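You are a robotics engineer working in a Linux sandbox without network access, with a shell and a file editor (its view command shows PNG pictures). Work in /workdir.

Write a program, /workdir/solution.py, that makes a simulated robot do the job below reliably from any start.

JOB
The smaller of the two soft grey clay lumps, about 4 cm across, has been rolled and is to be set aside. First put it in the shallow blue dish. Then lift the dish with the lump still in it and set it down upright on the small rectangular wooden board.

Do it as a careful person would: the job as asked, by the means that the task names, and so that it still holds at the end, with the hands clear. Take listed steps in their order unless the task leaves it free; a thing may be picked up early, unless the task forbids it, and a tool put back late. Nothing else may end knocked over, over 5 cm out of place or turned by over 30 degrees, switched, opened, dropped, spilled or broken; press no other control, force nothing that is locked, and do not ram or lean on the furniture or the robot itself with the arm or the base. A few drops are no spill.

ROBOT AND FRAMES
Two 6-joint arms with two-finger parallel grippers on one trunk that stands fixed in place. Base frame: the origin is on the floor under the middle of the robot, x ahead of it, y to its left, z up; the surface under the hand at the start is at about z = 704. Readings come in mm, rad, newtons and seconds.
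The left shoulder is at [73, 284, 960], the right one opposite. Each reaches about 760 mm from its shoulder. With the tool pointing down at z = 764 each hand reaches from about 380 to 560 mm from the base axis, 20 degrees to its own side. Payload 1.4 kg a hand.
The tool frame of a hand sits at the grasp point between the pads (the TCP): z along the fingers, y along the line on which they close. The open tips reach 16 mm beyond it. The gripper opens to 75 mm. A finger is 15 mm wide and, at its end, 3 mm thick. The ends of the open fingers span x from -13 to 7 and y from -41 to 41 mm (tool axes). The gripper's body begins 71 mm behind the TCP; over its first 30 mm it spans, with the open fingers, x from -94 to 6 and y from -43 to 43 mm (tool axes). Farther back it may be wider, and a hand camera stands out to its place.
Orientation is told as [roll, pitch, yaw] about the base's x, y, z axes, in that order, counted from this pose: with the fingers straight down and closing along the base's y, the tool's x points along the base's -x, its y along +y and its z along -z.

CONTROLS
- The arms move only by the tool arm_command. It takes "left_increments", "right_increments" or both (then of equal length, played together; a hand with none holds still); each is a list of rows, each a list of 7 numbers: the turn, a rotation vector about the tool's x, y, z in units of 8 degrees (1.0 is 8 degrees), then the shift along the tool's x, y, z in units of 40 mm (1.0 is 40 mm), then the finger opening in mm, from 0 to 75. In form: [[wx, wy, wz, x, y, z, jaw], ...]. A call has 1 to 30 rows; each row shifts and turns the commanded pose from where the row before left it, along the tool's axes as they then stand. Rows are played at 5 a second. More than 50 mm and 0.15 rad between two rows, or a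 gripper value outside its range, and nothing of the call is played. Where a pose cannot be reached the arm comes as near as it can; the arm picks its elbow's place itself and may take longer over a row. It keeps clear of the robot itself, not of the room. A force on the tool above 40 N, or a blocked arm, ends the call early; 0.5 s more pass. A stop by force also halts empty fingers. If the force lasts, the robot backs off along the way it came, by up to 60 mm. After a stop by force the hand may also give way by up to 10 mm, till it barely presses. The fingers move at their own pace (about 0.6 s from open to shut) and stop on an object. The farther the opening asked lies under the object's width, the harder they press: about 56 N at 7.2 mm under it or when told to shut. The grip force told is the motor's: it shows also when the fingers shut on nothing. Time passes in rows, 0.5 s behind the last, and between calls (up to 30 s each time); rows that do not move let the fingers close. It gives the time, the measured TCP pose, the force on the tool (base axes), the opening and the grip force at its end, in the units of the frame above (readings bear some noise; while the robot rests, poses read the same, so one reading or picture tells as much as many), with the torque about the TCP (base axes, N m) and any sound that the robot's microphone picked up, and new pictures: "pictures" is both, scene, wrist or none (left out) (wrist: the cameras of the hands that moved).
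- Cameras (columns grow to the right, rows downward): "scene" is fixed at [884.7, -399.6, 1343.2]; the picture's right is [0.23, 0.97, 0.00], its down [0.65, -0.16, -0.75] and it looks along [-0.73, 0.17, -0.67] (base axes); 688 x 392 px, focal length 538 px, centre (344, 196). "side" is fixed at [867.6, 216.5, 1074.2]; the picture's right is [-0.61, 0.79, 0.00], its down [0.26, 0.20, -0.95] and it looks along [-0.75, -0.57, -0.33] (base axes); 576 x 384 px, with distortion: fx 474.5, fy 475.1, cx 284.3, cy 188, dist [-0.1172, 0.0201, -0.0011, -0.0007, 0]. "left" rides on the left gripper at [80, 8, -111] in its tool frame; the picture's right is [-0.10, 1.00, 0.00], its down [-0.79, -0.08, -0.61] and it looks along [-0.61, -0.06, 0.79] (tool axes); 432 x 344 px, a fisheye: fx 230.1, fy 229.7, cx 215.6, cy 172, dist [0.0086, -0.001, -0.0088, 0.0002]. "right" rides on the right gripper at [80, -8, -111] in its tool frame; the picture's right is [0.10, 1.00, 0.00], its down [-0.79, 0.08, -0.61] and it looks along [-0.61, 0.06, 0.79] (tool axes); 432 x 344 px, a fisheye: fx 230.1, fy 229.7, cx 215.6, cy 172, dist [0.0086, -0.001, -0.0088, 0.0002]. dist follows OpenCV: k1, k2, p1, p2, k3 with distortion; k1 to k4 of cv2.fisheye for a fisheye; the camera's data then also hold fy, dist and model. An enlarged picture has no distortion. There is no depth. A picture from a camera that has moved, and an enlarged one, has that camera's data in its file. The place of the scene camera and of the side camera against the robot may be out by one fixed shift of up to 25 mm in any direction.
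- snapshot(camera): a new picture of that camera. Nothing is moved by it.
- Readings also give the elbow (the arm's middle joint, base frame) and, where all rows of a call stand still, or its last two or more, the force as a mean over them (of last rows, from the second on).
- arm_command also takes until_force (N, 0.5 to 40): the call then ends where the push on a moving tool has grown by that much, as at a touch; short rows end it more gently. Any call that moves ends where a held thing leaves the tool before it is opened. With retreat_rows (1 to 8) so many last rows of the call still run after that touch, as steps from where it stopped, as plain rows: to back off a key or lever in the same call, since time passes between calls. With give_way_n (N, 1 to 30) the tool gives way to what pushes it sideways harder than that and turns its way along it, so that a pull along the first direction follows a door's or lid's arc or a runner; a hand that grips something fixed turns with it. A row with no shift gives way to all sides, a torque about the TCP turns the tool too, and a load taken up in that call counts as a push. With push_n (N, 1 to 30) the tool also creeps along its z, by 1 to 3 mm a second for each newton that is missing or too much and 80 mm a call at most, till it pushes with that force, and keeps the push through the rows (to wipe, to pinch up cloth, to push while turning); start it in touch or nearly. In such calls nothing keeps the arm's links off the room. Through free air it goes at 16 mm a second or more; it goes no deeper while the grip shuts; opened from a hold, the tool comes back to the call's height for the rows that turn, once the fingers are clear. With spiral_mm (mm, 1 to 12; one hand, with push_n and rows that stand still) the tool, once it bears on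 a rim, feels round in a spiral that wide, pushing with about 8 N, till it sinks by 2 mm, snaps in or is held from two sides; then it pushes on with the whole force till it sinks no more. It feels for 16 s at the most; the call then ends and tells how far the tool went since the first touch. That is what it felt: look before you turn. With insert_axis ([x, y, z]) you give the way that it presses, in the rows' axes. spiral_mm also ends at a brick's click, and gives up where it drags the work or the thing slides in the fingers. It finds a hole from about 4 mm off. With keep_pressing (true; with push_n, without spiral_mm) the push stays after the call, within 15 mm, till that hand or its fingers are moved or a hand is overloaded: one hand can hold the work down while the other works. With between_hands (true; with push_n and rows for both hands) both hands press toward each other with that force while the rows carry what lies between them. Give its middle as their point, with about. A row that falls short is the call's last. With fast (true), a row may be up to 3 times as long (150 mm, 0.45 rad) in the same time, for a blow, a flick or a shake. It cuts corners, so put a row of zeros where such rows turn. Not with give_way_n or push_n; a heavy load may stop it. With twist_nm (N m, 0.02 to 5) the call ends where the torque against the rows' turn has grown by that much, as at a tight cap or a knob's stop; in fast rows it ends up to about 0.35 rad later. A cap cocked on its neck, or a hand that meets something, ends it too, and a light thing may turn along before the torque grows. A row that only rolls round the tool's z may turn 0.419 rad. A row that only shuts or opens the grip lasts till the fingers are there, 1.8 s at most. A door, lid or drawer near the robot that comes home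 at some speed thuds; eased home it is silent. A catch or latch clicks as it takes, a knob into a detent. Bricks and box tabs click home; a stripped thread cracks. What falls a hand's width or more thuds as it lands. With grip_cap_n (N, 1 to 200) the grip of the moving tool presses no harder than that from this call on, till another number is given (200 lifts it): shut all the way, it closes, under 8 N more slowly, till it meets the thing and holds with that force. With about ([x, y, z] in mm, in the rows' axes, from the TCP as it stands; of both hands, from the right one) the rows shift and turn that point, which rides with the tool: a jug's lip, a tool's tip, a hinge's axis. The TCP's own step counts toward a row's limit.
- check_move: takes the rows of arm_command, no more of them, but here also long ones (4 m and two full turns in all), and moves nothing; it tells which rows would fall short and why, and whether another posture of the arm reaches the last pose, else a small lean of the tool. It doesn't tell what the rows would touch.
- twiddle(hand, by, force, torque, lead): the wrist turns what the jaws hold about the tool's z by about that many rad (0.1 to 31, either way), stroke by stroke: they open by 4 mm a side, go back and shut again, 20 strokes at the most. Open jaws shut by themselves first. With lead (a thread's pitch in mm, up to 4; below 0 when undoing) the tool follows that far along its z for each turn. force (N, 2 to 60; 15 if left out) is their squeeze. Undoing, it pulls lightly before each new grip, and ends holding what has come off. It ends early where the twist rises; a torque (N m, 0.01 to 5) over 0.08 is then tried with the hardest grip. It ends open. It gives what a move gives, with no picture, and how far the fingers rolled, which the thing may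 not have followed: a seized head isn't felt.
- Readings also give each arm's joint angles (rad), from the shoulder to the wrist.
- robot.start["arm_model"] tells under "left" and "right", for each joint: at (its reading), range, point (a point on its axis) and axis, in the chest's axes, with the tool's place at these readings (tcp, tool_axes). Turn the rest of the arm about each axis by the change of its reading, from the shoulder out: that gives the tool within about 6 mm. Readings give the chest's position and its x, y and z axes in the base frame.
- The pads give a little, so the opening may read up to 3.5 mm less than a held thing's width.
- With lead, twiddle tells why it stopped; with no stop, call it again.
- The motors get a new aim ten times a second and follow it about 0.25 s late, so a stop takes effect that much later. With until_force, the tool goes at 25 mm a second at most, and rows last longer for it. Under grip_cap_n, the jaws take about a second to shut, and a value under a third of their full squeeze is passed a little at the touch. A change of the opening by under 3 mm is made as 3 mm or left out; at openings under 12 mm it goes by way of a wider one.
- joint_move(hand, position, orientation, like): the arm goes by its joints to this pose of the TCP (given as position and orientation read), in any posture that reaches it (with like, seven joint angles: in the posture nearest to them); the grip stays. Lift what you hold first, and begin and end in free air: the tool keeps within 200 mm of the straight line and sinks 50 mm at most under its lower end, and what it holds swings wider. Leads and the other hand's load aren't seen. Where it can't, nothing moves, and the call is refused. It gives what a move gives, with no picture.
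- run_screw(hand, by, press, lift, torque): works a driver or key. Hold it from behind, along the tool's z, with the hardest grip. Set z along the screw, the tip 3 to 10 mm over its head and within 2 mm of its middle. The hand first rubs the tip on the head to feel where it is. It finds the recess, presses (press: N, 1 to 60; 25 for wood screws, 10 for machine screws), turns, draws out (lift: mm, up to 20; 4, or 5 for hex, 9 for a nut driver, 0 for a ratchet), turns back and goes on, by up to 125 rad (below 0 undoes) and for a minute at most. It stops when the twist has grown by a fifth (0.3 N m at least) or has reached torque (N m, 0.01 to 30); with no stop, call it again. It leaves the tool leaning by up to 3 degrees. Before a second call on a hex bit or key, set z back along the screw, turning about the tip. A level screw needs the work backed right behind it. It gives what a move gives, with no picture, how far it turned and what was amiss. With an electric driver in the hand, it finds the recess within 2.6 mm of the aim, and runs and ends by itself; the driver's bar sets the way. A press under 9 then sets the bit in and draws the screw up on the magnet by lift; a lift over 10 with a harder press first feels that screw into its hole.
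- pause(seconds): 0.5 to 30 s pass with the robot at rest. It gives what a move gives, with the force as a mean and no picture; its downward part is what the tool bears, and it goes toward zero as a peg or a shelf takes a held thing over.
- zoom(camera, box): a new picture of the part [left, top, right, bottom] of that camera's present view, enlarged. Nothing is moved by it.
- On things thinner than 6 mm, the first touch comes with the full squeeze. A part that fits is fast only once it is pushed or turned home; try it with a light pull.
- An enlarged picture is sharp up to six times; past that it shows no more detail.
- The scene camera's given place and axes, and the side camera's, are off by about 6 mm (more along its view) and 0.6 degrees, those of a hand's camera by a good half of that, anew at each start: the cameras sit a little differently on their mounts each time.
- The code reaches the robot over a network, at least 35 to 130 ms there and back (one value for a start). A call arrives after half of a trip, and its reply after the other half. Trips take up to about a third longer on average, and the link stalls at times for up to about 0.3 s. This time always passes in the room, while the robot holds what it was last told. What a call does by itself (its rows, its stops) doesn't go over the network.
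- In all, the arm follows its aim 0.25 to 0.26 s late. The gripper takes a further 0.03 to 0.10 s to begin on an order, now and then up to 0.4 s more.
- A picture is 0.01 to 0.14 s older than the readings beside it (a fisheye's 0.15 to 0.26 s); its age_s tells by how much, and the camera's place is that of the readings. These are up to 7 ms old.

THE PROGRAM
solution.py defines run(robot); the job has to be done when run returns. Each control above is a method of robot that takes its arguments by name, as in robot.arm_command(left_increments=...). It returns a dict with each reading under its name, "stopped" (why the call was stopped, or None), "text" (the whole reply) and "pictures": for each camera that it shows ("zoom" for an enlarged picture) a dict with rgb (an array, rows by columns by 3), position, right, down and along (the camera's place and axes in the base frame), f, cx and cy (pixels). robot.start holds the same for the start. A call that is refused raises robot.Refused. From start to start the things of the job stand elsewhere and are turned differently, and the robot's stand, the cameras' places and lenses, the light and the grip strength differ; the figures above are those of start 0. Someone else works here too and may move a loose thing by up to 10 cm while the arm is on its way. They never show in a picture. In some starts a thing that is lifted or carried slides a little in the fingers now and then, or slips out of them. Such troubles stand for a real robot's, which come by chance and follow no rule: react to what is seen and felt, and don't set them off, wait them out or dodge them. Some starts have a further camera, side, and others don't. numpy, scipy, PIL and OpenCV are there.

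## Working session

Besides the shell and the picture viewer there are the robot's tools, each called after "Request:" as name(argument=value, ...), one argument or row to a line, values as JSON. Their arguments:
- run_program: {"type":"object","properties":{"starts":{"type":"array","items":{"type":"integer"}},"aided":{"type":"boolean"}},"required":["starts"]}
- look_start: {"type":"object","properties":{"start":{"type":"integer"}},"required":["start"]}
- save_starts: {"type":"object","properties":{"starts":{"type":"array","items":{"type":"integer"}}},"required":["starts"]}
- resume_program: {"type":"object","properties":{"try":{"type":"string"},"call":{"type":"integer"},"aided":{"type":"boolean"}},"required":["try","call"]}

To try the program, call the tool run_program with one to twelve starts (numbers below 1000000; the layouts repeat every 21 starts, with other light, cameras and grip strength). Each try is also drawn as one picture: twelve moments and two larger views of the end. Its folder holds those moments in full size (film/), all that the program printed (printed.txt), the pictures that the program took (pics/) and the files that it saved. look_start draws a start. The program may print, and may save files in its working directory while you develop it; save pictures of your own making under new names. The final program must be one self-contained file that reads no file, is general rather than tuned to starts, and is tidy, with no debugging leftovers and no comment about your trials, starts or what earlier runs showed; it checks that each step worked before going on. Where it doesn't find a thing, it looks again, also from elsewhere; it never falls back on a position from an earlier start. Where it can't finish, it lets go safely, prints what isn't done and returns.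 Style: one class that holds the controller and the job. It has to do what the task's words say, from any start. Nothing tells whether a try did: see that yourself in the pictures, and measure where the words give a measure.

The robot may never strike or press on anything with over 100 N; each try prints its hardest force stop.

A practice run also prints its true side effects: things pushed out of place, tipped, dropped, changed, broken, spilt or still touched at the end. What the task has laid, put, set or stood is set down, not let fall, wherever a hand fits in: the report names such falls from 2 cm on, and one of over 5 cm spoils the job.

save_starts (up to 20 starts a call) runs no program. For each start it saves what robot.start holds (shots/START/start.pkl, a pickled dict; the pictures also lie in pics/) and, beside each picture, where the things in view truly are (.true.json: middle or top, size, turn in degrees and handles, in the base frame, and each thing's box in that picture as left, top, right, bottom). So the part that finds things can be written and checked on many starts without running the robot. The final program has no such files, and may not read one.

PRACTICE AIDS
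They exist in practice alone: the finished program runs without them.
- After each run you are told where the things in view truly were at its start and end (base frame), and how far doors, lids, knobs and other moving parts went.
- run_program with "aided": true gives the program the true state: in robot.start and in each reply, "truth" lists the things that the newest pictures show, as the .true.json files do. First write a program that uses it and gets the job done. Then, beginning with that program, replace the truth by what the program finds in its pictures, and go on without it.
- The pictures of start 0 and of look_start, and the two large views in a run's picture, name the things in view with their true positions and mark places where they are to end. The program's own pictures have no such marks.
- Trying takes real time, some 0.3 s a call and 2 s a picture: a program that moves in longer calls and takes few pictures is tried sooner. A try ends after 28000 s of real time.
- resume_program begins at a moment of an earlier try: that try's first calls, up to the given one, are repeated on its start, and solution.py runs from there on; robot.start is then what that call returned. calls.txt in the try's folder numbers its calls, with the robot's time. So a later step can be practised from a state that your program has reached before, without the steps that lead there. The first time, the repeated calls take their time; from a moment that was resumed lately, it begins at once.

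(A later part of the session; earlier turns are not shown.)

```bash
        self.check_hold()

        start, turn = self.place("dish"), choice[0] - self.bearing(self.place("dish"))
        lift = BOARD_HEIGHT + 16

        def carrying(point):
            centre = np.r_[point[:2], TABLE + lift]
            return self.wall_grip(centre, self.bearing(centre) + turn, *choice[1:])[0]

        self.move(carrying(start), step=6.0, within=4.0)
        self.check_hold()
        self.look()
        here, steady = start[:2], 0
        for _ in range(16):
            way = self.place("board")[:2] - here
            if way[0] < -40 and abs(way[1]) > 60:
                way[1] = np.sign(way[1]) * 0.3 * abs(way[0])
            distance = np.linalg.norm(way)
            steady = steady + 1 if distance < 6 else 0
            if steady == 2:
                break
            if distance >= 6:
                here = here + way * min(1.0, 110 / distance)
                self.move(carrying(here), step=12.0, within=5.0, tries=2)
            self.check_hold()
            if self.look().get("board", 0) < 0.25 and distance < 110:
                self.search(["board"])
        self.lower_until_it_rests(TABLE + BOARD_HEIGHT + self.held_height)
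        self.check_hold()
        self.carried = True
        self.release(DISH_OPENING - 4, self.wall_grip(start, self.bearing(here) + turn, *choice[1:])[1])

    def release(self, wider, out):
        """Open a little, note where the load was left, and draw the fingers out."""
        position, axes = self.pose()
        left_at = position + axes @ self.held_from
        for kind in ("dish", "lump") if self.held == "dish" else ("lump",):
            self.relocate(kind, left_at[:2])
        self.held = None
        self.grip(self.reply["right_width"] + wider)
        self.shift(out * 35, step=8.0, tries=2)
        self.shift(UP * 25, tries=1)

    def let_go(self):
        """After a mishap: set down whatever is still held and get the hand up and clear."""
        for _ in range(3):
            try:
                self.send(self.still())
                if self.held and self.reply["right_width"] > {"lump": 20.0, "dish": 0.8}[self.held]:
                    position, axes = self.pose()
                    self.lower_until_it_rests(self.ground(self.held, position + axes @ self.held_from) + self.held_height)
                if self.held:
                    self.release(16.0, UP)
                elif self.pose()[0][2] < TABLE + 80:
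                    self.shift(UP * 50, step=10.0, tries=2)
                return
            except (RuntimeError, self.robot.Refused) as trouble:
                print("While letting go:", trouble)

    def run(self):
        self.park_left_arm()
        undone = "nothing is done yet"
        for _ in range(12):
            try:
                self.survey()
                if not self.lump_in_dish():
                    undone = "the lump is not in the dish, and the dish has not been carried to the board with it"
                    self.put_lump_in_dish()
                elif not (self.carried and self.dish_on_board()):
                    undone = "the dish has not been set on the board"
                    self.put_dish_on_board()
                else:
                    print("Done: the dish stands on the board with the lump in it.")
                    return
            except (RuntimeError, self.robot.Refused) as trouble:
                print("Trying again:", trouble)
                self.let_go()
        print("Not finished:", undone)


def run(robot):
    ClayJob(robot).run()
E
cat > dev/patch.py <<'E'


# ======== development wrapper ========
import pickle, time
np.set_printoptions(suppress=True, linewidth=220, precision=1)
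NAMES = {'lump': 'small clay lump', 'dish': 'blue pinch pot', 'board': 'small ware board'}
class Dev(ClayJob):
    truth = {}
    log = []
    def note(self, r):
        for t in r.get('truth', []) or []:
            for k, n in NAMES.items():
                if t['name'] == n: self.truth[k] = t
    def send(self, rows, pictures='none', **o):
        try: super().send(rows, pictures, **o)
        finally:
            self.note(self.reply); self.log.append(self.reply)
    def move(self, target, **o):
        n = len(self.log)
        e = super().move(target, **o)
        d = self.twist(target, self.pose())
        print(f"  {self.reply['clock']:.1f} move", target[0], 'err', d[:3], np.degrees(d[3:]), 'n', len(self.log) - n, 'F', self.reply['right_force'], 'w', self.reply['right_width'])
        return e
    def look(self):
        s = super().look()
        out = ''
        for k in THINGS:
            if k in s: out += f" {k}({s[k]:.2f}) {self.place(k)}"
            if k in self.truth:
                t = self.truth[k]
                if k in s: out += f" e{self.place(k)[:2] - t['centre'][:2]}"
                if self.held and k != 'board': out += f" [{k} true {t['centre']} tilt {t.get('tilt')} top {t.get('top_z')}]"
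        print(f"  {self.reply['clock']:.1f} LOOK tcpE {self.state[TCP_ERROR]} rotE {np.degrees(self.forward(self.joints())[1][3:] @ self.state[:6])}{out}")
        return s
    def grip(self, opening, force=None):
        w = super().grip(opening, force)
        print(f"  {self.reply['clock']:.1f} GRIP {opening:.0f} cap {force} -> {w} N {self.reply['right_gripper_force']} at {self.pose()[0]}")
        if self.robot.start.get('truth'):
            self.note(self.robot.snapshot(camera='right')); print('      true', {k: (t['centre'], t.get('tilt'), t.get('top_z')) for k, t in self.truth.items()})
        return w
    def choose(self, options, what):
        c = super().choose(options, what)
        cost = [o[0] for o in options if o[2] is c][0]
        print('  choose', what, round(cost, 2), 'best', round(min(o[0] for o in options), 2), np.array([np.degrees(c[0]), c[1], np.degrees(c[2])]) if isinstance(c, tuple) else Rotation.from_matrix(c @ TOOL_DOWN).as_euler('ZXY', degrees=True))
        return c
    def search(self, kinds):
        super().search(kinds); print('  search', list(kinds), [self.place(k) for k in kinds])
    def relocate(self, kind, shape):
        print('  relocate', kind, self.place(kind)[:2], '->', np.array(shape[:2])); super().relocate(kind, shape)

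def run(robot):
    job = Dev(robot); job.note(robot.start)
    try: job.run()
    finally:
        pickle.dump([robot.start] + job.log, open('log.pkl', 'wb'))
E
cat > tools/mk.sh <<'E'
#!/bin/sh
cd /workdir
if [ "$1" = dev ]; then cat dev/job.py dev/patch.py > solution.py; else cp dev/job.py solution.py; fi
python3 -c "import ast;ast.parse(open('solution.py').read())"
E
chmod +x tools/mk.sh; tools/mk.sh dev
cat > tools/offline.py <<'E'
import sys,time; sys.path[:0]=['tools','dev']
from geo import *
import job as J
np.set_printoptions(suppress=True,linewidth=200,precision=1)
N={'lump':'small clay lump','dish':'blue pinch pot','board':'small ware board'}
class Fake:
    Refused=ValueError
    def __init__(s,st): s.start=st
    def snapshot(s,camera): return s.start
    def arm_command(s,**k): return s.start
    def check_move(s,**k): return {'text':'ok'}
if __name__=='__main__':
  for i in range(int(sys.argv[1]),int(sys.argv[2])):
    j=J.ClayJob(Fake(start(i)));T=truth(i);t0=time.time()
    j.search(J.THINGS);e0=[round(np.linalg.norm(j.place(k)[:2]-T[N[k]]['centre'][:2])) for k in N]
    s=j.look();e1=[round(np.linalg.norm(j.place(k)[:2]-T[N[k]]['centre'][:2])) for k in N];t1=time.time()
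    a=j.plan_lump_grip();b=j.plan_lump_release(a);j.state[J.THINGS['lump']]=j.place('dish')[:2];c=j.plan_wall_grip()
    E=lambda a:Rot.from_matrix(a@J.TOOL_DOWN).as_euler('ZXY',degrees=True).round()
    print(i,e0,e1,np.array([s.get(k,0)*10 for k in N]),E(a),E(b),np.degrees([c[0]-j.bearing(j.place('dish')),c[2]]),c[1],round(t1-t0,1),round(time.time()-t1,1))
E
python3 tools/offline.py 0 21
```

```text
0 [29, 24, 24] [15, 15, 9] [10.   9.2  8.4] [ 32.   0. -15.] [ 29.   0. -15.] [45. 15.] -1 0.5 0.5
1 [6, 6, 3] [8, 12, 7] [8.2 9.8 9.6] [ 39.   0. -15.] [ 30.   0. -15.] [30. 15.] -1 0.4 0.6
2 [22, 4, 10] [11, 24, 9] [8.7 6.2 9.3] [ 43.   0. -15.] [ 26.   0. -15.] [30. 15.] -1 0.5 0.6
3 [16, 16, 6] [12, 12, 8] [7.7 9.6 9.8] [ 19.   0. -28.] [ 27.  -0. -28.] [30. 15.] -1 0.4 0.5
4 [27, 32, 15] [12, 17, 7] [8.6 5.9 7. ] [ 22.   0. -15.] [ 48.   0. -15.] [-30.  15.] 1 0.4 0.5
5 [22, 22, 20] [11, 11, 11] [5.  8.  9.7] [ 78.   0. -28.] [ 47.   0. -28.] [15. 15.] -1 0.5 0.4
6 [16, 17, 21] [2, 2, 3] [9.7 9.5 8.4] [ 33.   0. -15.] [ 38.   0. -15.] [30. 15.] -1 0.4 0.5
7 [9, 6, 13] [8, 14, 14] [6.9 9.7 9.7] [ 40.   0. -15.] [ 40.   0. -15.] [15. 15.] -1 0.5 0.6
8 [8, 6, 15] [10, 16, 8] [10.   9.4  8.4] [ 32.   0. -15.] [ 40.   0. -15.] [30. 15.] -1 0.4 0.6
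9 [4, 13, 9] [10, 13, 6] [9.1 9.8 9.7] [ 49.   0. -15.] [ 29.   0. -15.] [15. 15.] -1 0.4 0.5
10 [13, 12, 9] [10, 9, 9] [7.1 5.3 7.6] [ 48.   0. -15.] [ 46.   0. -15.] [-30.  15.] 1 0.4 0.5
11 [10, 23, 12] [10, 14, 2] [7.2 7.9 8.3] [ 41.  -0. -15.] [ 36.   0. -15.] [30. 15.] -1 0.4 0.6
12 [30, 41, 22] [12, 14, 2] [8.7 7.5 8.5] [ 40.   0. -15.] [ 39.   0. -15.] [30. 15.] -1 0.4 0.6
13 [13, 23, 26] [11, 24, 8] [8.8 5.6 8.3] [ 46.   0. -15.] [ 27.   0. -15.] [30. 15.] -1 0.4 0.6
14 [32, 22, 23] [19, 29, 4] [10.   9.5  9. ] [ 35.   0. -15.] [ 41.   0. -15.] [30. 15.] -1 0.5 0.5
15 [22, 14, 21] [7, 12, 12] [7.7 9.4 9.6] [ 40.   0. -15.] [ 33.   0. -15.] [15. 15.] -1 0.5 0.5
16 [3, 23, 2] [5, 6, 1] [9.8 6.  7.4] [ 29.   0. -15.] [ 27.   0. -15.] [30. 15.] -1 0.4 0.6
17 [18, 31, 34] [13, 17, 11] [9.  7.1 8.8] [ 38.   0. -15.] [ 31.   0. -15.] [30. 15.] -1 0.4 0.5
18 [321, 4, 26] [321, 1, 6] [0.  8.8 8.1] [101.   0. -15.] [ 31.   0. -15.] [ 0. 15.] -1 0.4 0.4
19 [22, 2, 29] [7, 6, 7] [10.   5.2  7.9] [  8.   0. -28.] [ 22.   0. -28.] [30. 15.] -1 0.4 0.5
20 [24, 35, 18] [10, 12, 1] [8.6 8.1 7.9] [ 49.   0. -15.] [ 29.   0. -15.] [30. 15.] -1 0.3 0.5
```

Request:
run_program(
  starts=[0],
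  aided=true,
)

```text
start 0: the program ran to its end; ended at 104 s after 80 calls; force stops 0; side effects: none; picture: runs/005_start0/film.png
truly, at the start (base frame, mm): small clay lump middle [315.0, -131.0, 714.0]; blue pinch pot middle [436.0, -92.0, 720.0], turned 146.0 degrees; small ware board middle [375.0, -435.0, 708.0], turned -90.0 degrees; crimson paint cap middle [590.0, -443.0, 894.0], turned -90.0 degrees; crimson paint bottle middle [590.0, -443.0, 821.0], turned -90.0 degrees; blue paint tube middle [590.0, -306.0, 813.0], turned -98.0 degrees; neon yellow paint cap middle [622.0, -367.0, 854.0], turned -90.0 degrees; neon yellow paint bottle middle [622.0, -367.0, 800.0], turned -90.0 degrees; blue tube's cap middle [590.0, -306.0, 752.0], turned -98.0 degrees; white tissue ball middle [595.0, -242.0, 770.0], turned -90.0 degrees; fixative spray button middle [662.0, -444.0, 902.0], slid to -0.0 (shut 0.0, open 3.0); fixative spray middle [662.0, -444.0, 814.0], turned -98.0 degrees; brown jar lid middle [534.0, -643.0, 772.0], turned -90.0 degrees; dark purple paint cap middle [685.0, -280.0, 845.0], turned -90.0 degrees; purple paint caddy middle [664.0, -311.0, 768.0], turned -90.0 degrees; cream slotted lid middle [658.0, -353.0, 732.0], turned -95.0 degrees
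truly, at the end (base frame, mm): small clay lump middle [385.0, -417.0, 730.0]; blue pinch pot middle [383.0, -429.0, 729.0], turned 107.0 degrees; small ware board middle [375.0, -435.0, 708.0], turned -90.0 degrees; crimson paint cap middle [590.0, -443.0, 894.0], turned -90.0 degrees; crimson paint bottle middle [590.0, -443.0, 821.0], turned -90.0 degrees; neon yellow paint cap middle [622.0, -367.0, 854.0], turned -90.0 degrees; blue paint tube middle [590.0, -306.0, 813.0], turned -98.0 degrees; brown jar lid middle [534.0, -643.0, 772.0], turned -90.0 degrees; neon yellow paint bottle middle [622.0, -367.0, 800.0], turned -90.0 degrees; blue tube's cap middle [590.0, -306.0, 752.0], turned -98.0 degrees; fixative spray button middle [662.0, -444.0, 902.0], slid to -0.0 (shut 0.0, open 3.0); brown slip jar middle [534.0, -643.0, 740.0], turned -90.0 degrees; fixative spray middle [662.0, -444.0, 814.0], turned -98.0 degrees; white tissue ball middle [595.0, -242.0, 770.0], turned -90.0 degrees; cream slotted lid middle [658.0, -353.0, 732.0], turned -95.0 degrees; purple paint caddy middle [664.0, -311.0, 768.0], turned -90.0 degrees
truly, parts that move: fixative spray button slides from 0 (shut) to 3 (open) mm: -0 at the start, -0 to -0 on the way, -0 at the end
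6] [dish true [369.0, -199.0, 734.0] tilt 8 top None] [lump true [362.0, -187.0, 736.0] tilt None top 751.0]
  82.2 move [ 335.5 -352.2  757.3] err [ 1.8 -1.1 -2.2] [ 0.3  0.6 -0.6] n 1 F [-0.8, 0.5, -2.1] w 3.6
  83.0 LOOK tcpE [ 4.  -5.3 -7.1] rotE [ 3.5  3.4 -0.6] board(0.47) [ 373.7 -446.   704. ] e[ -1.3 -11. ] [dish true [375.0, -303.0, 734.0] tilt 6 top None] [lump true [372.0, -290.0, 735.0] tilt None top 750.0]
  85.8 move [ 329.8 -448.8  757.3] err [-0.8  3.  -0.3] [ 0.2 -0.   0.2] n 1 F [-0.9, 2.7, -0.3] w 3.6
  86.7 LOOK tcpE [ 5.9 -0.2 -6.1] rotE [ 4.6  2.1 -0.7] board(0.46) [ 373.9 -446.3  704. ] e[ -1.1 -11.3] [dish true [378.0, -410.0, 736.0] tilt 7 top None] [lump true [380.0, -397.0, 737.0] tilt None top 752.0]
  88.0 move [ 329.7 -457.1  757.3] err [ 0.3 -0.4 -0.3] [-0.1 -0.2  0.3] n 1 F [-1.2, 2.3, 0.8] w 3.6
  89.0 LOOK tcpE [ 6.2  0.3 -5.9] rotE [ 4.7  1.9 -0.8] board(0.43) [ 373.9 -446.4  704. ] e[ -1.1 -11.4] [dish true [379.0, -428.0, 735.0] tilt 7 top None] [lump true [381.0, -414.0, 736.0] tilt None top 751.0]
  89.9 LOOK tcpE [ 6.3  0.3 -5.9] rotE [ 4.7  1.9 -0.8] board(0.43) [ 374.  -446.4  704. ] e[ -1.  -11.4] [dish true [379.0, -428.0, 735.0] tilt 7 top None] [lump true [381.0, -414.0, 736.0] tilt None top 751.0]
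  91.1 move [ 330.5 -457.   751.4] err [ 3.2 -2.4  2.3] [-0.4 -0.7  0.2] n 1 F [-2.0, 2.9, 0.6] w 3.6
  92.5 move [ 330.5 -457.   749.7] err [ 2.5 -2.2  3.1] [-0.2 -1.   0.2] n 1 F [0.4, -0.2, 4.4] w 3.6
  93.8 move [ 330.5 -457.   748.8] err [ 2.9 -1.4  3.5] [-0.2 -1.   0.3] n 1 F [-1.9, -0.4, 5.2] w 3.6
  relocate dish [438.6 -97.2] -> [ 377.4 -446.5]
  relocate lump [437.2 -96.5] -> [ 377.4 -446.5]
  96.1 GRIP 20 cap None -> 19.4 N 0.1 at [ 329.7 -454.3  750.9]
      true {'lump': ([385.0, -417.0, 730.0], None, 745.0), 'dish': ([383.0, -429.0, 729.0], 0, None), 'board': ([375.0, -435.0, 708.0], 0, None)}
  98.3 move [ 317.3 -458.6  783.3] err [0.6 0.8 3.4] [ 0.4 -0.1  0.3] n 1 F [1.5, -0.4, -1.0] w 19.4
  99.4 move [ 317.9 -457.8  811.8] err [-0.5  0.1 -0.4] [-0.1 -0.1  0. ] n 1 F [0.2, 1.3, -3.1] w 19.4
  102.7 move [ 345.7 -446.5  894. ] err [-1.3 -0.5 -1.4] [-0.8 -0.1  0.3] n 1 F [-3.8, 2.7, -0.6] w 0.0
  relocate lump [ 377.4 -446.5] -> [ 385.  -426.4]
  103.5 LOOK tcpE [ 4.7 -1.1 -0.6] rotE [ 3.4  3.  -2.2] board(0.70) [ 373.8 -446.4  704. ] e[ -1.2 -11.4] dish(0.78) [ 381.1 -440.7  713. ] e[ -1.9 -11.7] lump(1.00) [ 386.1 -427.3  717.5] e[  1.1 -10.3]
Done: the dish stands on the board with the lump in it.
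```

```bash
cd /workdir && cat dev/job.py
```

```text
"""Put the small clay lump in the blue dish, then set the dish on the wooden board.

The right arm does the work. Every picture of its hand camera is laid flat on the table, the
outlines of lump, dish and board are fitted, and a filter updates their places together with the
error of the arm's own readings. Units are mm, rad and N, in the base frame.
"""
import itertools

import cv2
import numpy as np
from scipy.optimize import least_squares
from scipy.spatial.transform import Rotation

TABLE = 704.0
UP = np.array([0.0, 0.0, 1.0])
TOOL_DOWN = np.diag([-1.0, 1.0, -1.0])

# The things: round ones as (height, radius) rings, the board as a slab.
DISH_RINGS = np.array([(30, 47.5), (26, 46.5), (21, 45), (16, 43), (11, 40), (5, 36), (0, 32.5)])
LUMP_RINGS = np.array([(2, 19), (7, 21), (12, 20), (17, 17), (21, 13.5), (24, 9), (26, 3)])
DISH_HEIGHT, DISH_FLOOR = 31.0, 4.5
BOARD_HALF, BOARD_HEIGHT = np.array([100.0, 60.0]), 9.0

# The fingers: sections (z, least x, thickness) in tool axes; their front edge is at x = 7.
FINGER = ((16, -7, 3), (6, -13, 4), (-4, -20, 6), (-14, -28, 8), (-24, -37, 11))
TIP = 16.0

# The grips.
LUMP_GRIP, LUMP_OPENING, LUMP_GRIP_HEIGHT = 5.0, 66.0, 20.0
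DISH_GRIP, DISH_OPENING = 200.0, 20.0
WALL_LEAN, WALL_RADIUS, WALL_HEIGHT = np.radians(22), 39.5, 14.0

# The arm: its joints among the seven readings, and how far friction keeps each from its aim.
JOINTS = [0, 1, 3, 4, 5, 6]
FRICTION_LAG = np.array([0.003, 0.010, 0.006, 0.004, 0.005, 0.005])

# The stretch of table that is searched, one pixel to the mm.
PLAN_X, PLAN_Y, PLAN_Z = (120, 700), (-720, 280), TABLE + 15

# The filter's state: reading errors of the joints and of the TCP, then the things.
JOINT_ERROR, TCP_ERROR = slice(0, 6), slice(6, 9)
THINGS = {"board": slice(9, 12), "dish": slice(12, 16), "lump": slice(16, 18)}
UNKNOWN = {"board": (60, 60, 0.5), "dish": (60, 60, 0.02, 0.02), "lump": (60, 60)}
# How well an outline is known: its scatter in mm, and as how many points a whole one counts.
OUTLINE = {"board": (0.8, 16), "dish": (1.0, 8), "lump": (2.5, 5)}


class ClayJob:
    """The controller and the job. A step that goes wrong raises RuntimeError."""

    def __init__(self, robot):
        self.robot = robot
        self.reply = robot.start
        self.arm = robot.start["arm_model"]["right"]
        self.jaw = 75.0
        self.travel = np.zeros(6)
        self.held = None
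        self.held_points = None
        self.carried = False
        self.state = np.zeros(18)
        self.cov = np.diag(np.r_[0.02, 0.02, 0.02, 0.04, 0.03, 0.04, 5, 5, 4,
                                 np.concatenate([UNKNOWN[kind] for kind in THINGS])] ** 2)
        self.last_view = (self.joints(), self.read_pose()[0])
        self.known = set()

    # ---------------------------------------------------------------- kinematics

    @staticmethod
    def turn(vector):
        return Rotation.from_rotvec(vector).as_matrix()

    @staticmethod
    def twist(start, end):
        """The shift and the turn (base axes) that lead from one pose to another."""
        return np.r_[end[0] - start[0], Rotation.from_matrix(end[1] @ start[1].T).as_rotvec()]

    @staticmethod
    def attitude(yaw, pitch=0.0, roll=0.0):
        """Tool axes with the fingers leaning ahead by pitch and to the left by roll."""
        return Rotation.from_euler("ZXY", [yaw, roll, -pitch]).as_matrix() @ TOOL_DOWN

    def joints(self):
        return np.array(self.reply["right_joint angles"])[JOINTS]

    def read_pose(self, hand="right"):
        axes = Rotation.from_euler("xyz", self.reply[hand + "_orientation"]).as_matrix() @ TOOL_DOWN
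        return np.array(self.reply[hand + "_position"], float), axes

    def forward(self, angles):
        """The tool's pose and the arm's Jacobian at these joint angles."""
        rotation = np.array(self.robot.start["chest axes"], float).T
        shift = np.array(self.robot.start["chest position"], float)
        axes, points = [], []
        for joint, angle in zip(JOINTS, angles):
            axis, point = np.array(self.arm["axis"][joint]), np.array(self.arm["point"][joint])
            axes.append(rotation @ axis)
            points.append(rotation @ point + shift)
            rotation = rotation @ cv2.Rodrigues(axis * (angle - self.arm["at"][joint]))[0]
            shift = points[-1] - rotation @ point
        tcp = rotation @ self.arm["tcp"] + shift
        jacobian = np.hstack([np.cross(axes, tcp - np.array(points)), axes]).T
        return (tcp, rotation @ np.array(self.arm["tool_axes"]).T), jacobian

    def inverse(self, pose):
        """Joint angles for a pose, or None where it is out of reach."""
        weight = np.array([1, 1, 1, 200, 200, 200])
        bearing = self.bearing(pose[0])
        yaw = self.wrap(np.arctan2(-pose[1][0, 1], pose[1][1, 1]) - bearing)
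        angles = np.array([bearing, 0.6, 1.7, 0.8, np.pi / 2, -yaw])
        for _ in range(25):
            reached, jacobian = self.forward(angles)
            error, jacobian = self.twist(reached, pose) * weight, jacobian * weight[:, None]
            if np.linalg.norm(error) < 0.5:
                return angles
            step = np.linalg.solve(jacobian.T @ jacobian + 100 * np.eye(6), jacobian.T @ error)
            angles = angles + step / max(1.0, np.abs(step).max() / 0.4)
        return None

    def strain(self, pose):
        """0 for an easy pose, more near joint limits or a straight elbow, inf beyond them."""
        angles = self.inverse(pose)
        if angles is None:
            return np.inf
        low, high = np.array(self.arm["range"])[JOINTS].T
        low[2] += 0.35
        margin = np.minimum(angles - low, high - angles)
        return np.inf if margin.min() < 0.1 else np.sum(np.maximum(1 - margin / 0.55, 0) ** 2) * 4

    def bearing(self, point):
        """The direction in which the arm has to point to get there."""
        offset = point[:2] - np.add(self.arm["point"][0], self.robot.start["chest position"])[:2]
        return np.arctan2(offset[1], offset[0])

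    @staticmethod
    def wrap(angle):
        return (angle + np.pi) % (2 * np.pi) - np.pi

    def pose(self):
        """Where the right hand truly is: its reading, corrected by the filter."""
        position, axes = self.read_pose()
        error = self.forward(self.joints())[1][3:] @ self.state[JOINT_ERROR]
        return position + self.state[TCP_ERROR], self.turn(error) @ axes

    # ---------------------------------------------------------------- motion

    def rows(self, axes, twist, jaw, step):
        """Rows for a straight, evenly turning move that starts with these tool axes."""
        count = int(np.clip(np.ceil(max(np.linalg.norm(twist[:3]) / step,
                                        np.linalg.norm(twist[3:]) / min(0.12, step / 200))), 1, 28))
        shift, turn = twist[:3] / count, twist[3:] / count
        return [[*(axes.T @ turn / np.radians(8)), *((self.turn(turn * k) @ axes).T @ shift / 40), jaw]
                for k in range(count)]

    def send(self, rows, pictures="none", **options):
        rows = [[float(value) for value in row] for row in rows]
        self.reply = self.robot.arm_command(right_increments=rows, pictures=pictures, **options)
        if self.reply["stopped"]:
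            self.travel[:] = 0
            raise RuntimeError(f"the arm stopped: {self.reply['stopped']}")

    def still(self, count=1):
        return [[0] * 6 + [self.jaw]] * count

    def plan(self, target, step):
        """Rows to a true pose, with the friction of joints that change direction made up for."""
        angles = self.inverse(target)
        if angles is None:
            raise RuntimeError("a pose is out of reach")
        jacobian = self.forward(angles)[1]
        reading = (target[0] - self.state[TCP_ERROR],
                   self.turn(-jacobian[3:] @ self.state[JOINT_ERROR]) @ target[1])
        twist = self.twist(self.read_pose(), reading)
        change = np.linalg.lstsq(jacobian, twist, rcond=None)[0]
        travel = np.clip(self.travel + change / 0.004 * (abs(change) > 0.002), -1, 1)
        twist = twist + jacobian @ (FRICTION_LAG * (travel - self.travel))
        return self.rows(self.read_pose()[1], twist, self.jaw, step), travel

    def move(self, target, step=30.0, within=6.0, tries=3):
        """Go to a true pose and make up for what the soft joints leave undone."""
        for _ in range(tries):
            rows, self.travel = self.plan(target, step)
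            self.send(rows + self.still())
            error = self.twist(self.pose(), target)
            if np.linalg.norm(error[:3]) < within and np.linalg.norm(error[3:]) < 0.03:
                break
        return np.linalg.norm(error[:3])

    def shift(self, offset, **options):
        position, axes = self.pose()
        return self.move((position + offset, axes), **options)

    def in_reach(self, target):
        """Whether the robot can take the straight way there without meeting itself."""
        report = self.robot.check_move(right_increments=self.plan(target, 45.0)[0])
        return "fall short" not in report["text"]

    def grip(self, opening, force=None):
        self.jaw = float(np.clip(opening, 0, 75))
        if force is None:
            self.send(self.still(3))
        else:
            self.send(self.still(9), grip_cap_n=force)
        return self.reply["right_width"]

    def lower_until_it_rests(self, height):
        """Sink in short steps till the hand no longer follows; height is where that is expected."""
        position, axes = self.pose()
        if position[2] > height + 12:
            self.move((np.r_[position[:2], height + 10], axes), step=10.0, tries=1)
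        lag = 0.0
        for _ in range(14):
            now = self.pose()[0]
            self.move((np.r_[position[:2], now[2] - 4], axes), step=4.0, tries=1)
            lag = max(0.0, 0.85 * lag + 4 - (now[2] - self.pose()[0][2]))
            if lag > 6:
                self.send(self.rows(self.read_pose()[1], np.r_[UP * lag, 0, 0, 0], self.jaw, 10.0))
                return
        raise RuntimeError("found nothing to set it down on")

    def park_left_arm(self):
        """Take the left hand to its own side, out of the right arm's way."""
        pose = self.read_pose("left")
        shoulder = np.add(self.robot.start["arm_model"]["left"]["point"][0], self.robot.start["chest position"])
        target = (np.r_[shoulder[:2] + (250, 80), TABLE + 260], self.attitude(0.0))
        rows = self.rows(pose[1], self.twist(pose, target), 75.0, 35.0)
        self.reply = self.robot.arm_command(left_increments=rows, pictures="none")

    # ---------------------------------------------------------------- pictures

    def camera(self, reply, name):
        """A picture with its camera's place; that of the right hand is corrected by the filter."""
        cam = dict(reply["pictures"][name])
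        cam["origin"] = np.array(cam["position"], float)
        cam["axes"] = np.array([cam["right"], cam["down"], cam["along"]], float).T
        if name == "right":
            read, cam["tool"] = self.read_pose(), self.pose()
            correction = cam["tool"][1] @ read[1].T
            cam["origin"] = cam["tool"][0] + correction @ (cam["origin"] - read[0])
            cam["axes"] = correction @ cam["axes"]
        return cam

    @staticmethod
    def project(cam, points):
        """The pixels of points, and which of the points lie in the lens's field."""
        x, y, z = np.moveaxis((points - cam["origin"]) @ cam["axes"], -1, 0)
        radius = np.hypot(x, y) + 1e-9
        angle = np.arctan2(radius, z)
        if cam.get("model") == "fisheye":
            bent = angle * np.polyval([*cam["dist"][::-1], 1.0], np.minimum(angle, 1.3) ** 2)
            a, b, ahead = bent * x / radius, bent * y / radius, angle < 1.05
        else:
            a, b, ahead = x / np.maximum(z, 1.0), y / np.maximum(z, 1.0), angle < 0.9
            if "dist" in cam:
                k1, k2, p1, p2, k3 = cam["dist"]
                r2 = a * a + b * b
                gain = 1 + r2 * (k1 + r2 * (k2 + r2 * k3))
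                a, b = (a * gain + 2 * p1 * a * b + p2 * (r2 + 2 * a * a),
                        b * gain + 2 * p2 * a * b + p1 * (r2 + 2 * b * b))
        pixels = np.stack([cam["f"] * a + cam["cx"], cam.get("fy", cam["f"]) * b + cam["cy"]], -1)
        return pixels - 0.5, ahead

    @staticmethod
    def ring_points(rings, margin=0.0):
        around = np.linspace(0, 2 * np.pi, 24, endpoint=False)
        return np.array([((radius + margin) * np.cos(a), (radius + margin) * np.sin(a), height)
                         for height, radius in rings for a in around])

    def hand_mask(self, cam):
        """The part of a hand picture that the gripper and its load hide."""
        half = self.reply["right_width"] / 2
        sections = ((19, (-8, 9), (-3, 6)), (-40, (-40, 10), (-3, 20)), (-72, (-60, 10), (-3, 30)))
        parts = [[(x, side * (half + y), z) for z, xs, ys in sections for x in xs for y in ys]
                 for side in (-1, 1)]
        parts.append([(x, y, z) for x in (-96, 10) for y in (-half - 32, 0, half + 32) for z in (-68, -130)])
        if self.held:
            parts.append(self.held_points)
        mask = np.zeros(cam["rgb"].shape[:2], np.uint8)
        for part in parts:
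            pixels, _ = self.project(cam, cam["tool"][0] + np.array(part) @ cam["tool"][1].T)
            cv2.fillConvexPoly(mask, cv2.convexHull(np.int32(pixels.round())), 1)
        return mask

    def plan_view(self, cam):
        """The table seen from above, with colours relative to the bare top, and what of it shows."""
        x, y = np.meshgrid(np.arange(*PLAN_X), np.arange(*PLAN_Y), indexing="ij")
        pixels, ahead = self.project(cam, np.dstack([x, y, np.full(x.shape, PLAN_Z)]))
        pixels = pixels.astype(np.float32)
        free = np.ones(cam["rgb"].shape[:2], np.uint8)
        if "tool" in cam:
            free -= self.hand_mask(cam)
        free[[0, -1]] = free[:, [0, -1]] = 0
        seen = ahead & (cv2.remap(free, pixels, None, cv2.INTER_NEAREST) > 0)
        rgb = cv2.remap(cam["rgb"].astype(np.float32), pixels, None, cv2.INTER_LINEAR)
        rgb = cv2.GaussianBlur(rgb, (0, 0), 0.7) + 1.0
        near = seen & (np.hypot(x - np.mean(PLAN_X), (y - np.mean(PLAN_Y)) / 2) < 170)
        sample = rgb[near if near.sum() > 20000 else seen][::7]
        if len(sample):
            level = sample.sum(1)
            rgb /= np.median(sample[level < 1.6 * np.percentile(level, 20)], axis=0)
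        return rgb, seen

    @staticmethod
    def blobs(mask, signal, clear, least, most):
        """Patches of a mask, with the exact edge points at which they border on clear ground."""
        disc = cv2.getStructuringElement(cv2.MORPH_ELLIPSE, (5, 5))
        mask = cv2.morphologyEx(mask.astype(np.uint8), cv2.MORPH_OPEN, disc)
        steps = np.arange(-6, 7.1, 0.5)
        corner = (PLAN_X[0], PLAN_Y[0])
        for contour in cv2.findContours(mask, cv2.RETR_EXTERNAL, cv2.CHAIN_APPROX_NONE)[0]:
< truncated lines 311-469 >
... (angles, position)
        cam = self.camera(self.reply, "right")
        found = self.detect(cam)
        matches = {kind: self.match(kind, found[kind], cam) for kind in THINGS
                   if kind in self.known and self.held not in (kind, "dish") or kind == "board"}
        matches = {kind: match for kind, match in matches.items() if match}
        if matches:
            self.update(cam, matches)
        return {kind: match["score"] for kind, match in matches.items()}

    def search(self, kinds):
        """Look for things with the hand camera and the fixed ones; true ones show at the same place in several."""
        names = [name for name in ("right", "scene", "side") if name in self.robot.start["pictures"]]
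        views = [self.detect(self.camera(self.robot.snapshot(camera=name), name)) for name in names]
        for kind in kinds:
            best, most = None, 0.85 if kind == "lump" else 0.55
            for view, trust in zip(views, (0.1, 0.0, -0.1)):
                for candidate in view[kind]:
                    support = sum(max((other["score"] for other in each[kind]
                                       if np.linalg.norm(other["shape"][:2] - candidate["shape"][:2]) < 65), default=0)
                                  for each in views)
                    support += trust + 0.3 * (candidate["score"] - 0.7)
                    if support > most:
                        best, most = candidate, support
            if best:
                self.relocate(kind, best["shape"])

    def overview_pose(self, point):
        position = np.array([np.clip(point[0] - 30, 280, 400), np.clip(point[1], -480, -60), TABLE + 190])
        return position, self.attitude(0.0)

    def survey(self):
        """Make sure of all three things from above, looking from further places if need be."""
        missing = set(THINGS)
        if self.known != missing:
            self.search(THINGS)
        for attempt in range(8):
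            places = [self.place(kind) for kind in THINGS if kind in missing & self.known]
            if places and attempt < 5:
                middle = (np.min(places, axis=0) + np.max(places, axis=0)) / 2
                middle[:2] += (0, 0) if attempt < 2 else (40 * (3 - attempt), 70 * (-1) ** attempt)
            else:
                middle = np.array([340.0, (-100, -270, -440)[attempt % 3]])
            self.jaw = 0.0
            self.move(self.overview_pose(middle), within=15.0)
            missing -= {kind for kind, score in self.look().items() if score > 0.35}
            if not missing:
                return
            self.search([kind for kind in THINGS if kind in missing])
        raise RuntimeError("cannot see the " + " or the ".join(sorted(missing)))

    def lump_in_dish(self):
        return np.linalg.norm(self.place("lump")[:2] - self.place("dish")[:2]) < 28

    def dish_on_board(self):
        return self.over_board(self.place("dish")) > 42

    # ---------------------------------------------------------------- grips

    def finger_points(self, pose, opening):
        points = [(x, side * (opening / 2 + y), z) for z, back, thickness in FINGER
                  for x in (back, (back + 7) / 2, 7) for y in (0, thickness) for side in (-1, 1)]
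        return pose[0] + np.array(points) @ pose[1].T

    def clearance(self, points, kind):
        """The least distance between points and a round thing."""
        offset = points - self.place(kind)
        radius, height = (DISH_RINGS[0, 1], DISH_HEIGHT) if kind == "dish" else (19.0, 24.0)
        return np.min(np.maximum(np.hypot(offset[:, 0], offset[:, 1]) - radius, offset[:, 2] - height))

    def awkwardness(self, pose, back):
        """The cost of a pose: strain there and on the way in, and a wrist that juts out ahead."""
        body = np.array([(-94, 0, -55), (-80, 0, -180), (-42, 60, -120), (-42, -60, -120), (80, 0, -111)])
        ahead = (body @ pose[1].T)[:, 0].max()
        return (max(self.strain(pose), self.strain((pose[0] + back, pose[1]))) + (max(ahead - 50, 0) / 60) ** 2)

    def choose(self, options, what):
        """The cheapest of (cost, pose above, choice) that the arm can get to."""
        for cost, above, choice in sorted(options, key=lambda option: option[0])[:15]:
            if cost < np.inf and self.in_reach(above):
                return choice
        raise RuntimeError(f"cannot reach the {what}")

    def plan_lump_grip(self):
        """Tool axes for taking the lump with the fingers clear of dish and board."""
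        position = self.place("lump") + UP * LUMP_GRIP_HEIGHT
        options = []
        for turn, pitch in itertools.product(np.radians(range(-100, 101, 20)), np.radians((0, 15, 28))):
            axes = self.attitude(self.bearing(position) + turn, pitch)
            points = np.vstack([self.finger_points((position, axes), opening) for opening in (LUMP_OPENING, 38)])
            room = self.clearance(points, "dish")
            if self.place("lump")[2] == TABLE:
                room = min(room, min(-self.over_board(point) for point in points[points[:, 2] < TABLE + 16]))
            cost = (self.awkwardness((position, axes), UP * 50) + (max(16 - room, 0) / 6) ** 2
                    + 0.5 * turn ** 2 + 4 * (pitch - np.radians(15)) ** 2)
            options.append((cost, (position + UP * 50, axes), axes))
        return self.choose(options, "lump")

    def plan_lump_release(self, axes):
        """The turn of the hand that takes the held lump over the dish with the least tilt."""
        position = self.place("dish") + UP * (DISH_FLOOR + LUMP_GRIP_HEIGHT)
        bearing = self.bearing(position)
        outward = np.array([np.sin(bearing), -np.cos(bearing), 0.0])
        yaw = np.arctan2(-axes[0, 1], axes[1, 1])
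        options = []
        for turn, tilt in itertools.product(np.radians((-60, -30, 0, 30, 60)), np.radians((-15, 0, 10, 20, 30))):
            turned = self.turn(outward * tilt) @ self.turn(UP * (bearing + turn - yaw)) @ axes
            cost = self.awkwardness((position, turned), UP * 40) + 0.5 * turn ** 2 + 12 * tilt ** 2
            options.append((cost, (position + UP * 40, turned), turned))
        return self.choose(options, "dish")

    def wall_grip(self, centre, yaw, side, pitch):
        """The pose that pinches the wall of a dish standing there, and the way back out along that wall."""
        outward = side * np.array([np.sin(yaw), -np.cos(yaw), 0.0])
        axes = self.attitude(yaw, pitch, side * WALL_LEAN)
        tips = centre + outward * WALL_RADIUS + UP * WALL_HEIGHT
        return (tips - TIP * axes[:, 2], axes), outward * np.sin(WALL_LEAN) + UP * np.cos(WALL_LEAN)

    def plan_wall_grip(self):
        """Where to pinch the dish: clear of the lump, and in easy reach here and on the board."""
        dish, board = self.place("dish"), self.place("board") + UP * BOARD_HEIGHT
        options = []
        for turn, side, pitch in itertools.product(np.radians(range(-90, 91, 15)), (-1, 1), np.radians((0, 15, 30))):
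            choice = (self.bearing(dish) + turn, side, pitch)
            pose, out = self.wall_grip(dish, *choice)
            cost = self.awkwardness(pose, out * 42)
            if cost < np.inf:
                room = self.clearance(self.finger_points(pose, DISH_OPENING), "lump")
                cost += self.awkwardness(self.wall_grip(board, self.bearing(board) + turn, side, pitch)[0], out * 42)
                cost += (max(8 - room, 0) / 5) ** 2 + 0.3 * turn ** 2 + 4 * (pitch - np.radians(15)) ** 2
                options.append((cost, (pose[0] + out * 42, pose[1]), choice))
        return self.choose(options, "dish")

    def hover(self, kind, plan, pose_above):
        """Get above a thing, and follow it till two looks in a row show it at rest under the hand."""
        planned_for, choice, steady = None, None, 0
        for _ in range(9):
            before = self.place(kind)
            if planned_for is None or np.linalg.norm(before - planned_for) > 20:
                planned_for, choice = before, plan()
            target = pose_above(choice)
            if np.linalg.norm(target[0] - self.pose()[0]) > 3:
                self.move(target, step=15.0 if self.held else 25.0, within=3.0)
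            if self.look().get(kind, 0) < 0.25:
                self.search([kind])
                steady = 0
                if np.linalg.norm(self.place(kind) - before) < 1e-6:
                    break
                continue
            steady = steady + 1 if np.linalg.norm(pose_above(choice)[0] - self.pose()[0]) < 7 else 0
            if steady == 2:
                return choice
        raise RuntimeError(f"lost sight of the {kind}")

    def take(self, kind, rings, margin):
        """Note that a thing now rides with the hand."""
        position, axes = self.pose()
        self.held, self.held_from = kind, axes.T @ (self.place(kind) - position)
        self.held_points = (self.ring_points(rings, margin) + self.place(kind) - position) @ axes
        self.held_height = position[2] - self.place(kind)[2]

    def check_hold(self):
        least = {"lump": 20.0, "dish": 0.8}[self.held]
        if self.reply["right_width"] < least:
            raise RuntimeError(f"the {self.held} is not in the fingers")

    # ---------------------------------------------------------------- the job

    def put_lump_in_dish(self):
        self.carried = False
        self.jaw = LUMP_OPENING
        axes = self.hover("lump", self.plan_lump_grip,
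                          lambda axes: (self.place("lump") + UP * (LUMP_GRIP_HEIGHT + 50), axes))
        self.move((self.place("lump") + UP * (LUMP_GRIP_HEIGHT + 18), axes), step=10.0, within=3.0)
        self.look()
        if np.linalg.norm((self.place("lump") - self.pose()[0])[:2]) > 9:
            raise RuntimeError("the lump has moved")
        self.move((self.place("lump") + UP * LUMP_GRIP_HEIGHT, axes), step=6.0, within=2.5)
        self.grip(0, LUMP_GRIP)
        self.take("lump", LUMP_RINGS, 6.0)
        self.check_hold()

        over_rim = DISH_HEIGHT + 11 + self.held_height
        self.move((np.r_[self.pose()[0][:2], self.place("dish")[2] + over_rim], axes), step=8.0, within=4.0)
        self.check_hold()
        axes = self.hover("dish", lambda: self.plan_lump_release(axes),
                          lambda turned: (self.place("dish") + UP * over_rim, turned))
        self.check_hold()
        self.move((self.place("dish") + UP * (DISH_FLOOR + self.held_height + 10), axes), step=8.0, within=2.5)
        self.lower_until_it_rests(self.place("dish")[2] + DISH_FLOOR + self.held_height)
        self.release(10.0, UP)

    def put_dish_on_board(self):
        self.jaw = DISH_OPENING

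        def above(choice):
            (position, axes), out = self.wall_grip(self.place("dish"), *choice)
            return position + out * 42, axes

        choice = self.hover("dish", self.plan_wall_grip, above)
        (position, axes), out = self.wall_grip(self.place("dish"), *choice)
        self.move((position + out * 22, axes), step=8.0, within=2.5)
        before = self.place("dish")
        self.look()
        if np.linalg.norm(self.place("dish") - before) > 9 or not self.lump_in_dish():
            raise RuntimeError("the dish or the lump has moved")
        self.move(self.wall_grip(self.place("dish"), *choice)[0], step=6.0, within=2.5)
        self.grip(0, DISH_GRIP)
        self.take("dish", DISH_RINGS, 6.0)
        self.check_hold()

        start, turn = self.place("dish"), choice[0] - self.bearing(self.place("dish"))
        lift = BOARD_HEIGHT + 16

        def carrying(point):
            centre = np.r_[point[:2], TABLE + lift]
            return self.wall_grip(centre, self.bearing(centre) + turn, *choice[1:])[0]

        self.move(carrying(start), step=6.0, within=4.0)
        self.check_hold()
        self.look()
        here, steady = start[:2], 0
        for _ in range(16):
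            way = self.place("board")[:2] - here
            if way[0] < -40 and abs(way[1]) > 60:
                way[1] = np.sign(way[1]) * 0.3 * abs(way[0])
            distance = np.linalg.norm(way)
            steady = steady + 1 if distance < 6 else 0
            if steady == 2:
                break
            if distance >= 6:
                here = here + way * min(1.0, 110 / distance)
                self.move(carrying(here), step=12.0, within=5.0, tries=2)
            self.check_hold()
            if self.look().get("board", 0) < 0.25 and distance < 110:
                self.search(["board"])
        self.lower_until_it_rests(TABLE + BOARD_HEIGHT + self.held_height)
        self.check_hold()
        self.carried = True
        self.release(DISH_OPENING - 4, self.wall_grip(start, self.bearing(here) + turn, *choice[1:])[1])

    def release(self, wider, out):
        """Open a little, note where the load was left, and draw the fingers out."""
        position, axes = self.pose()
        left_at = position + axes @ self.held_from
        for kind in ("dish", "lump") if self.held == "dish" else ("lump",):
            self.relocate(kind, left_at[:2])
        self.held = None
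        self.grip(self.reply["right_width"] + wider)
        self.shift(out * 35, step=8.0, tries=2)
        self.shift(UP * 25, tries=1)

    def let_go(self):
        """After a mishap: set down whatever is still held and get the hand up and clear."""
        for _ in range(3):
            try:
                self.send(self.still())
                if self.held and self.reply["right_width"] > {"lump": 20.0, "dish": 0.8}[self.held]:
                    position, axes = self.pose()
                    self.lower_until_it_rests(self.ground(self.held, position + axes @ self.held_from) + self.held_height)
                if self.held:
                    self.release(16.0, UP)
                elif self.pose()[0][2] < TABLE + 80:
                    self.shift(UP * 50, step=10.0, tries=2)
                return
            except (RuntimeError, self.robot.Refused) as trouble:
                print("While letting go:", trouble)

    def run(self):
        self.park_left_arm()
        undone = "nothing is done yet"
        for _ in range(12):
            try:
                self.survey()
                if not self.lump_in_dish():
                    undone = "the lump is not in the dish, and the dish has not been carried to the board with it"
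                    self.put_lump_in_dish()
                elif not (self.carried and self.dish_on_board()):
                    undone = "the dish has not been set on the board"
                    self.put_dish_on_board()
                else:
                    print("Done: the dish stands on the board with the lump in it.")
                    return
            except (RuntimeError, self.robot.Refused) as trouble:
                print("Trying again:", trouble)
                self.let_go()
        print("Not finished:", undone)


def run(robot):
    ClayJob(robot).run()
```

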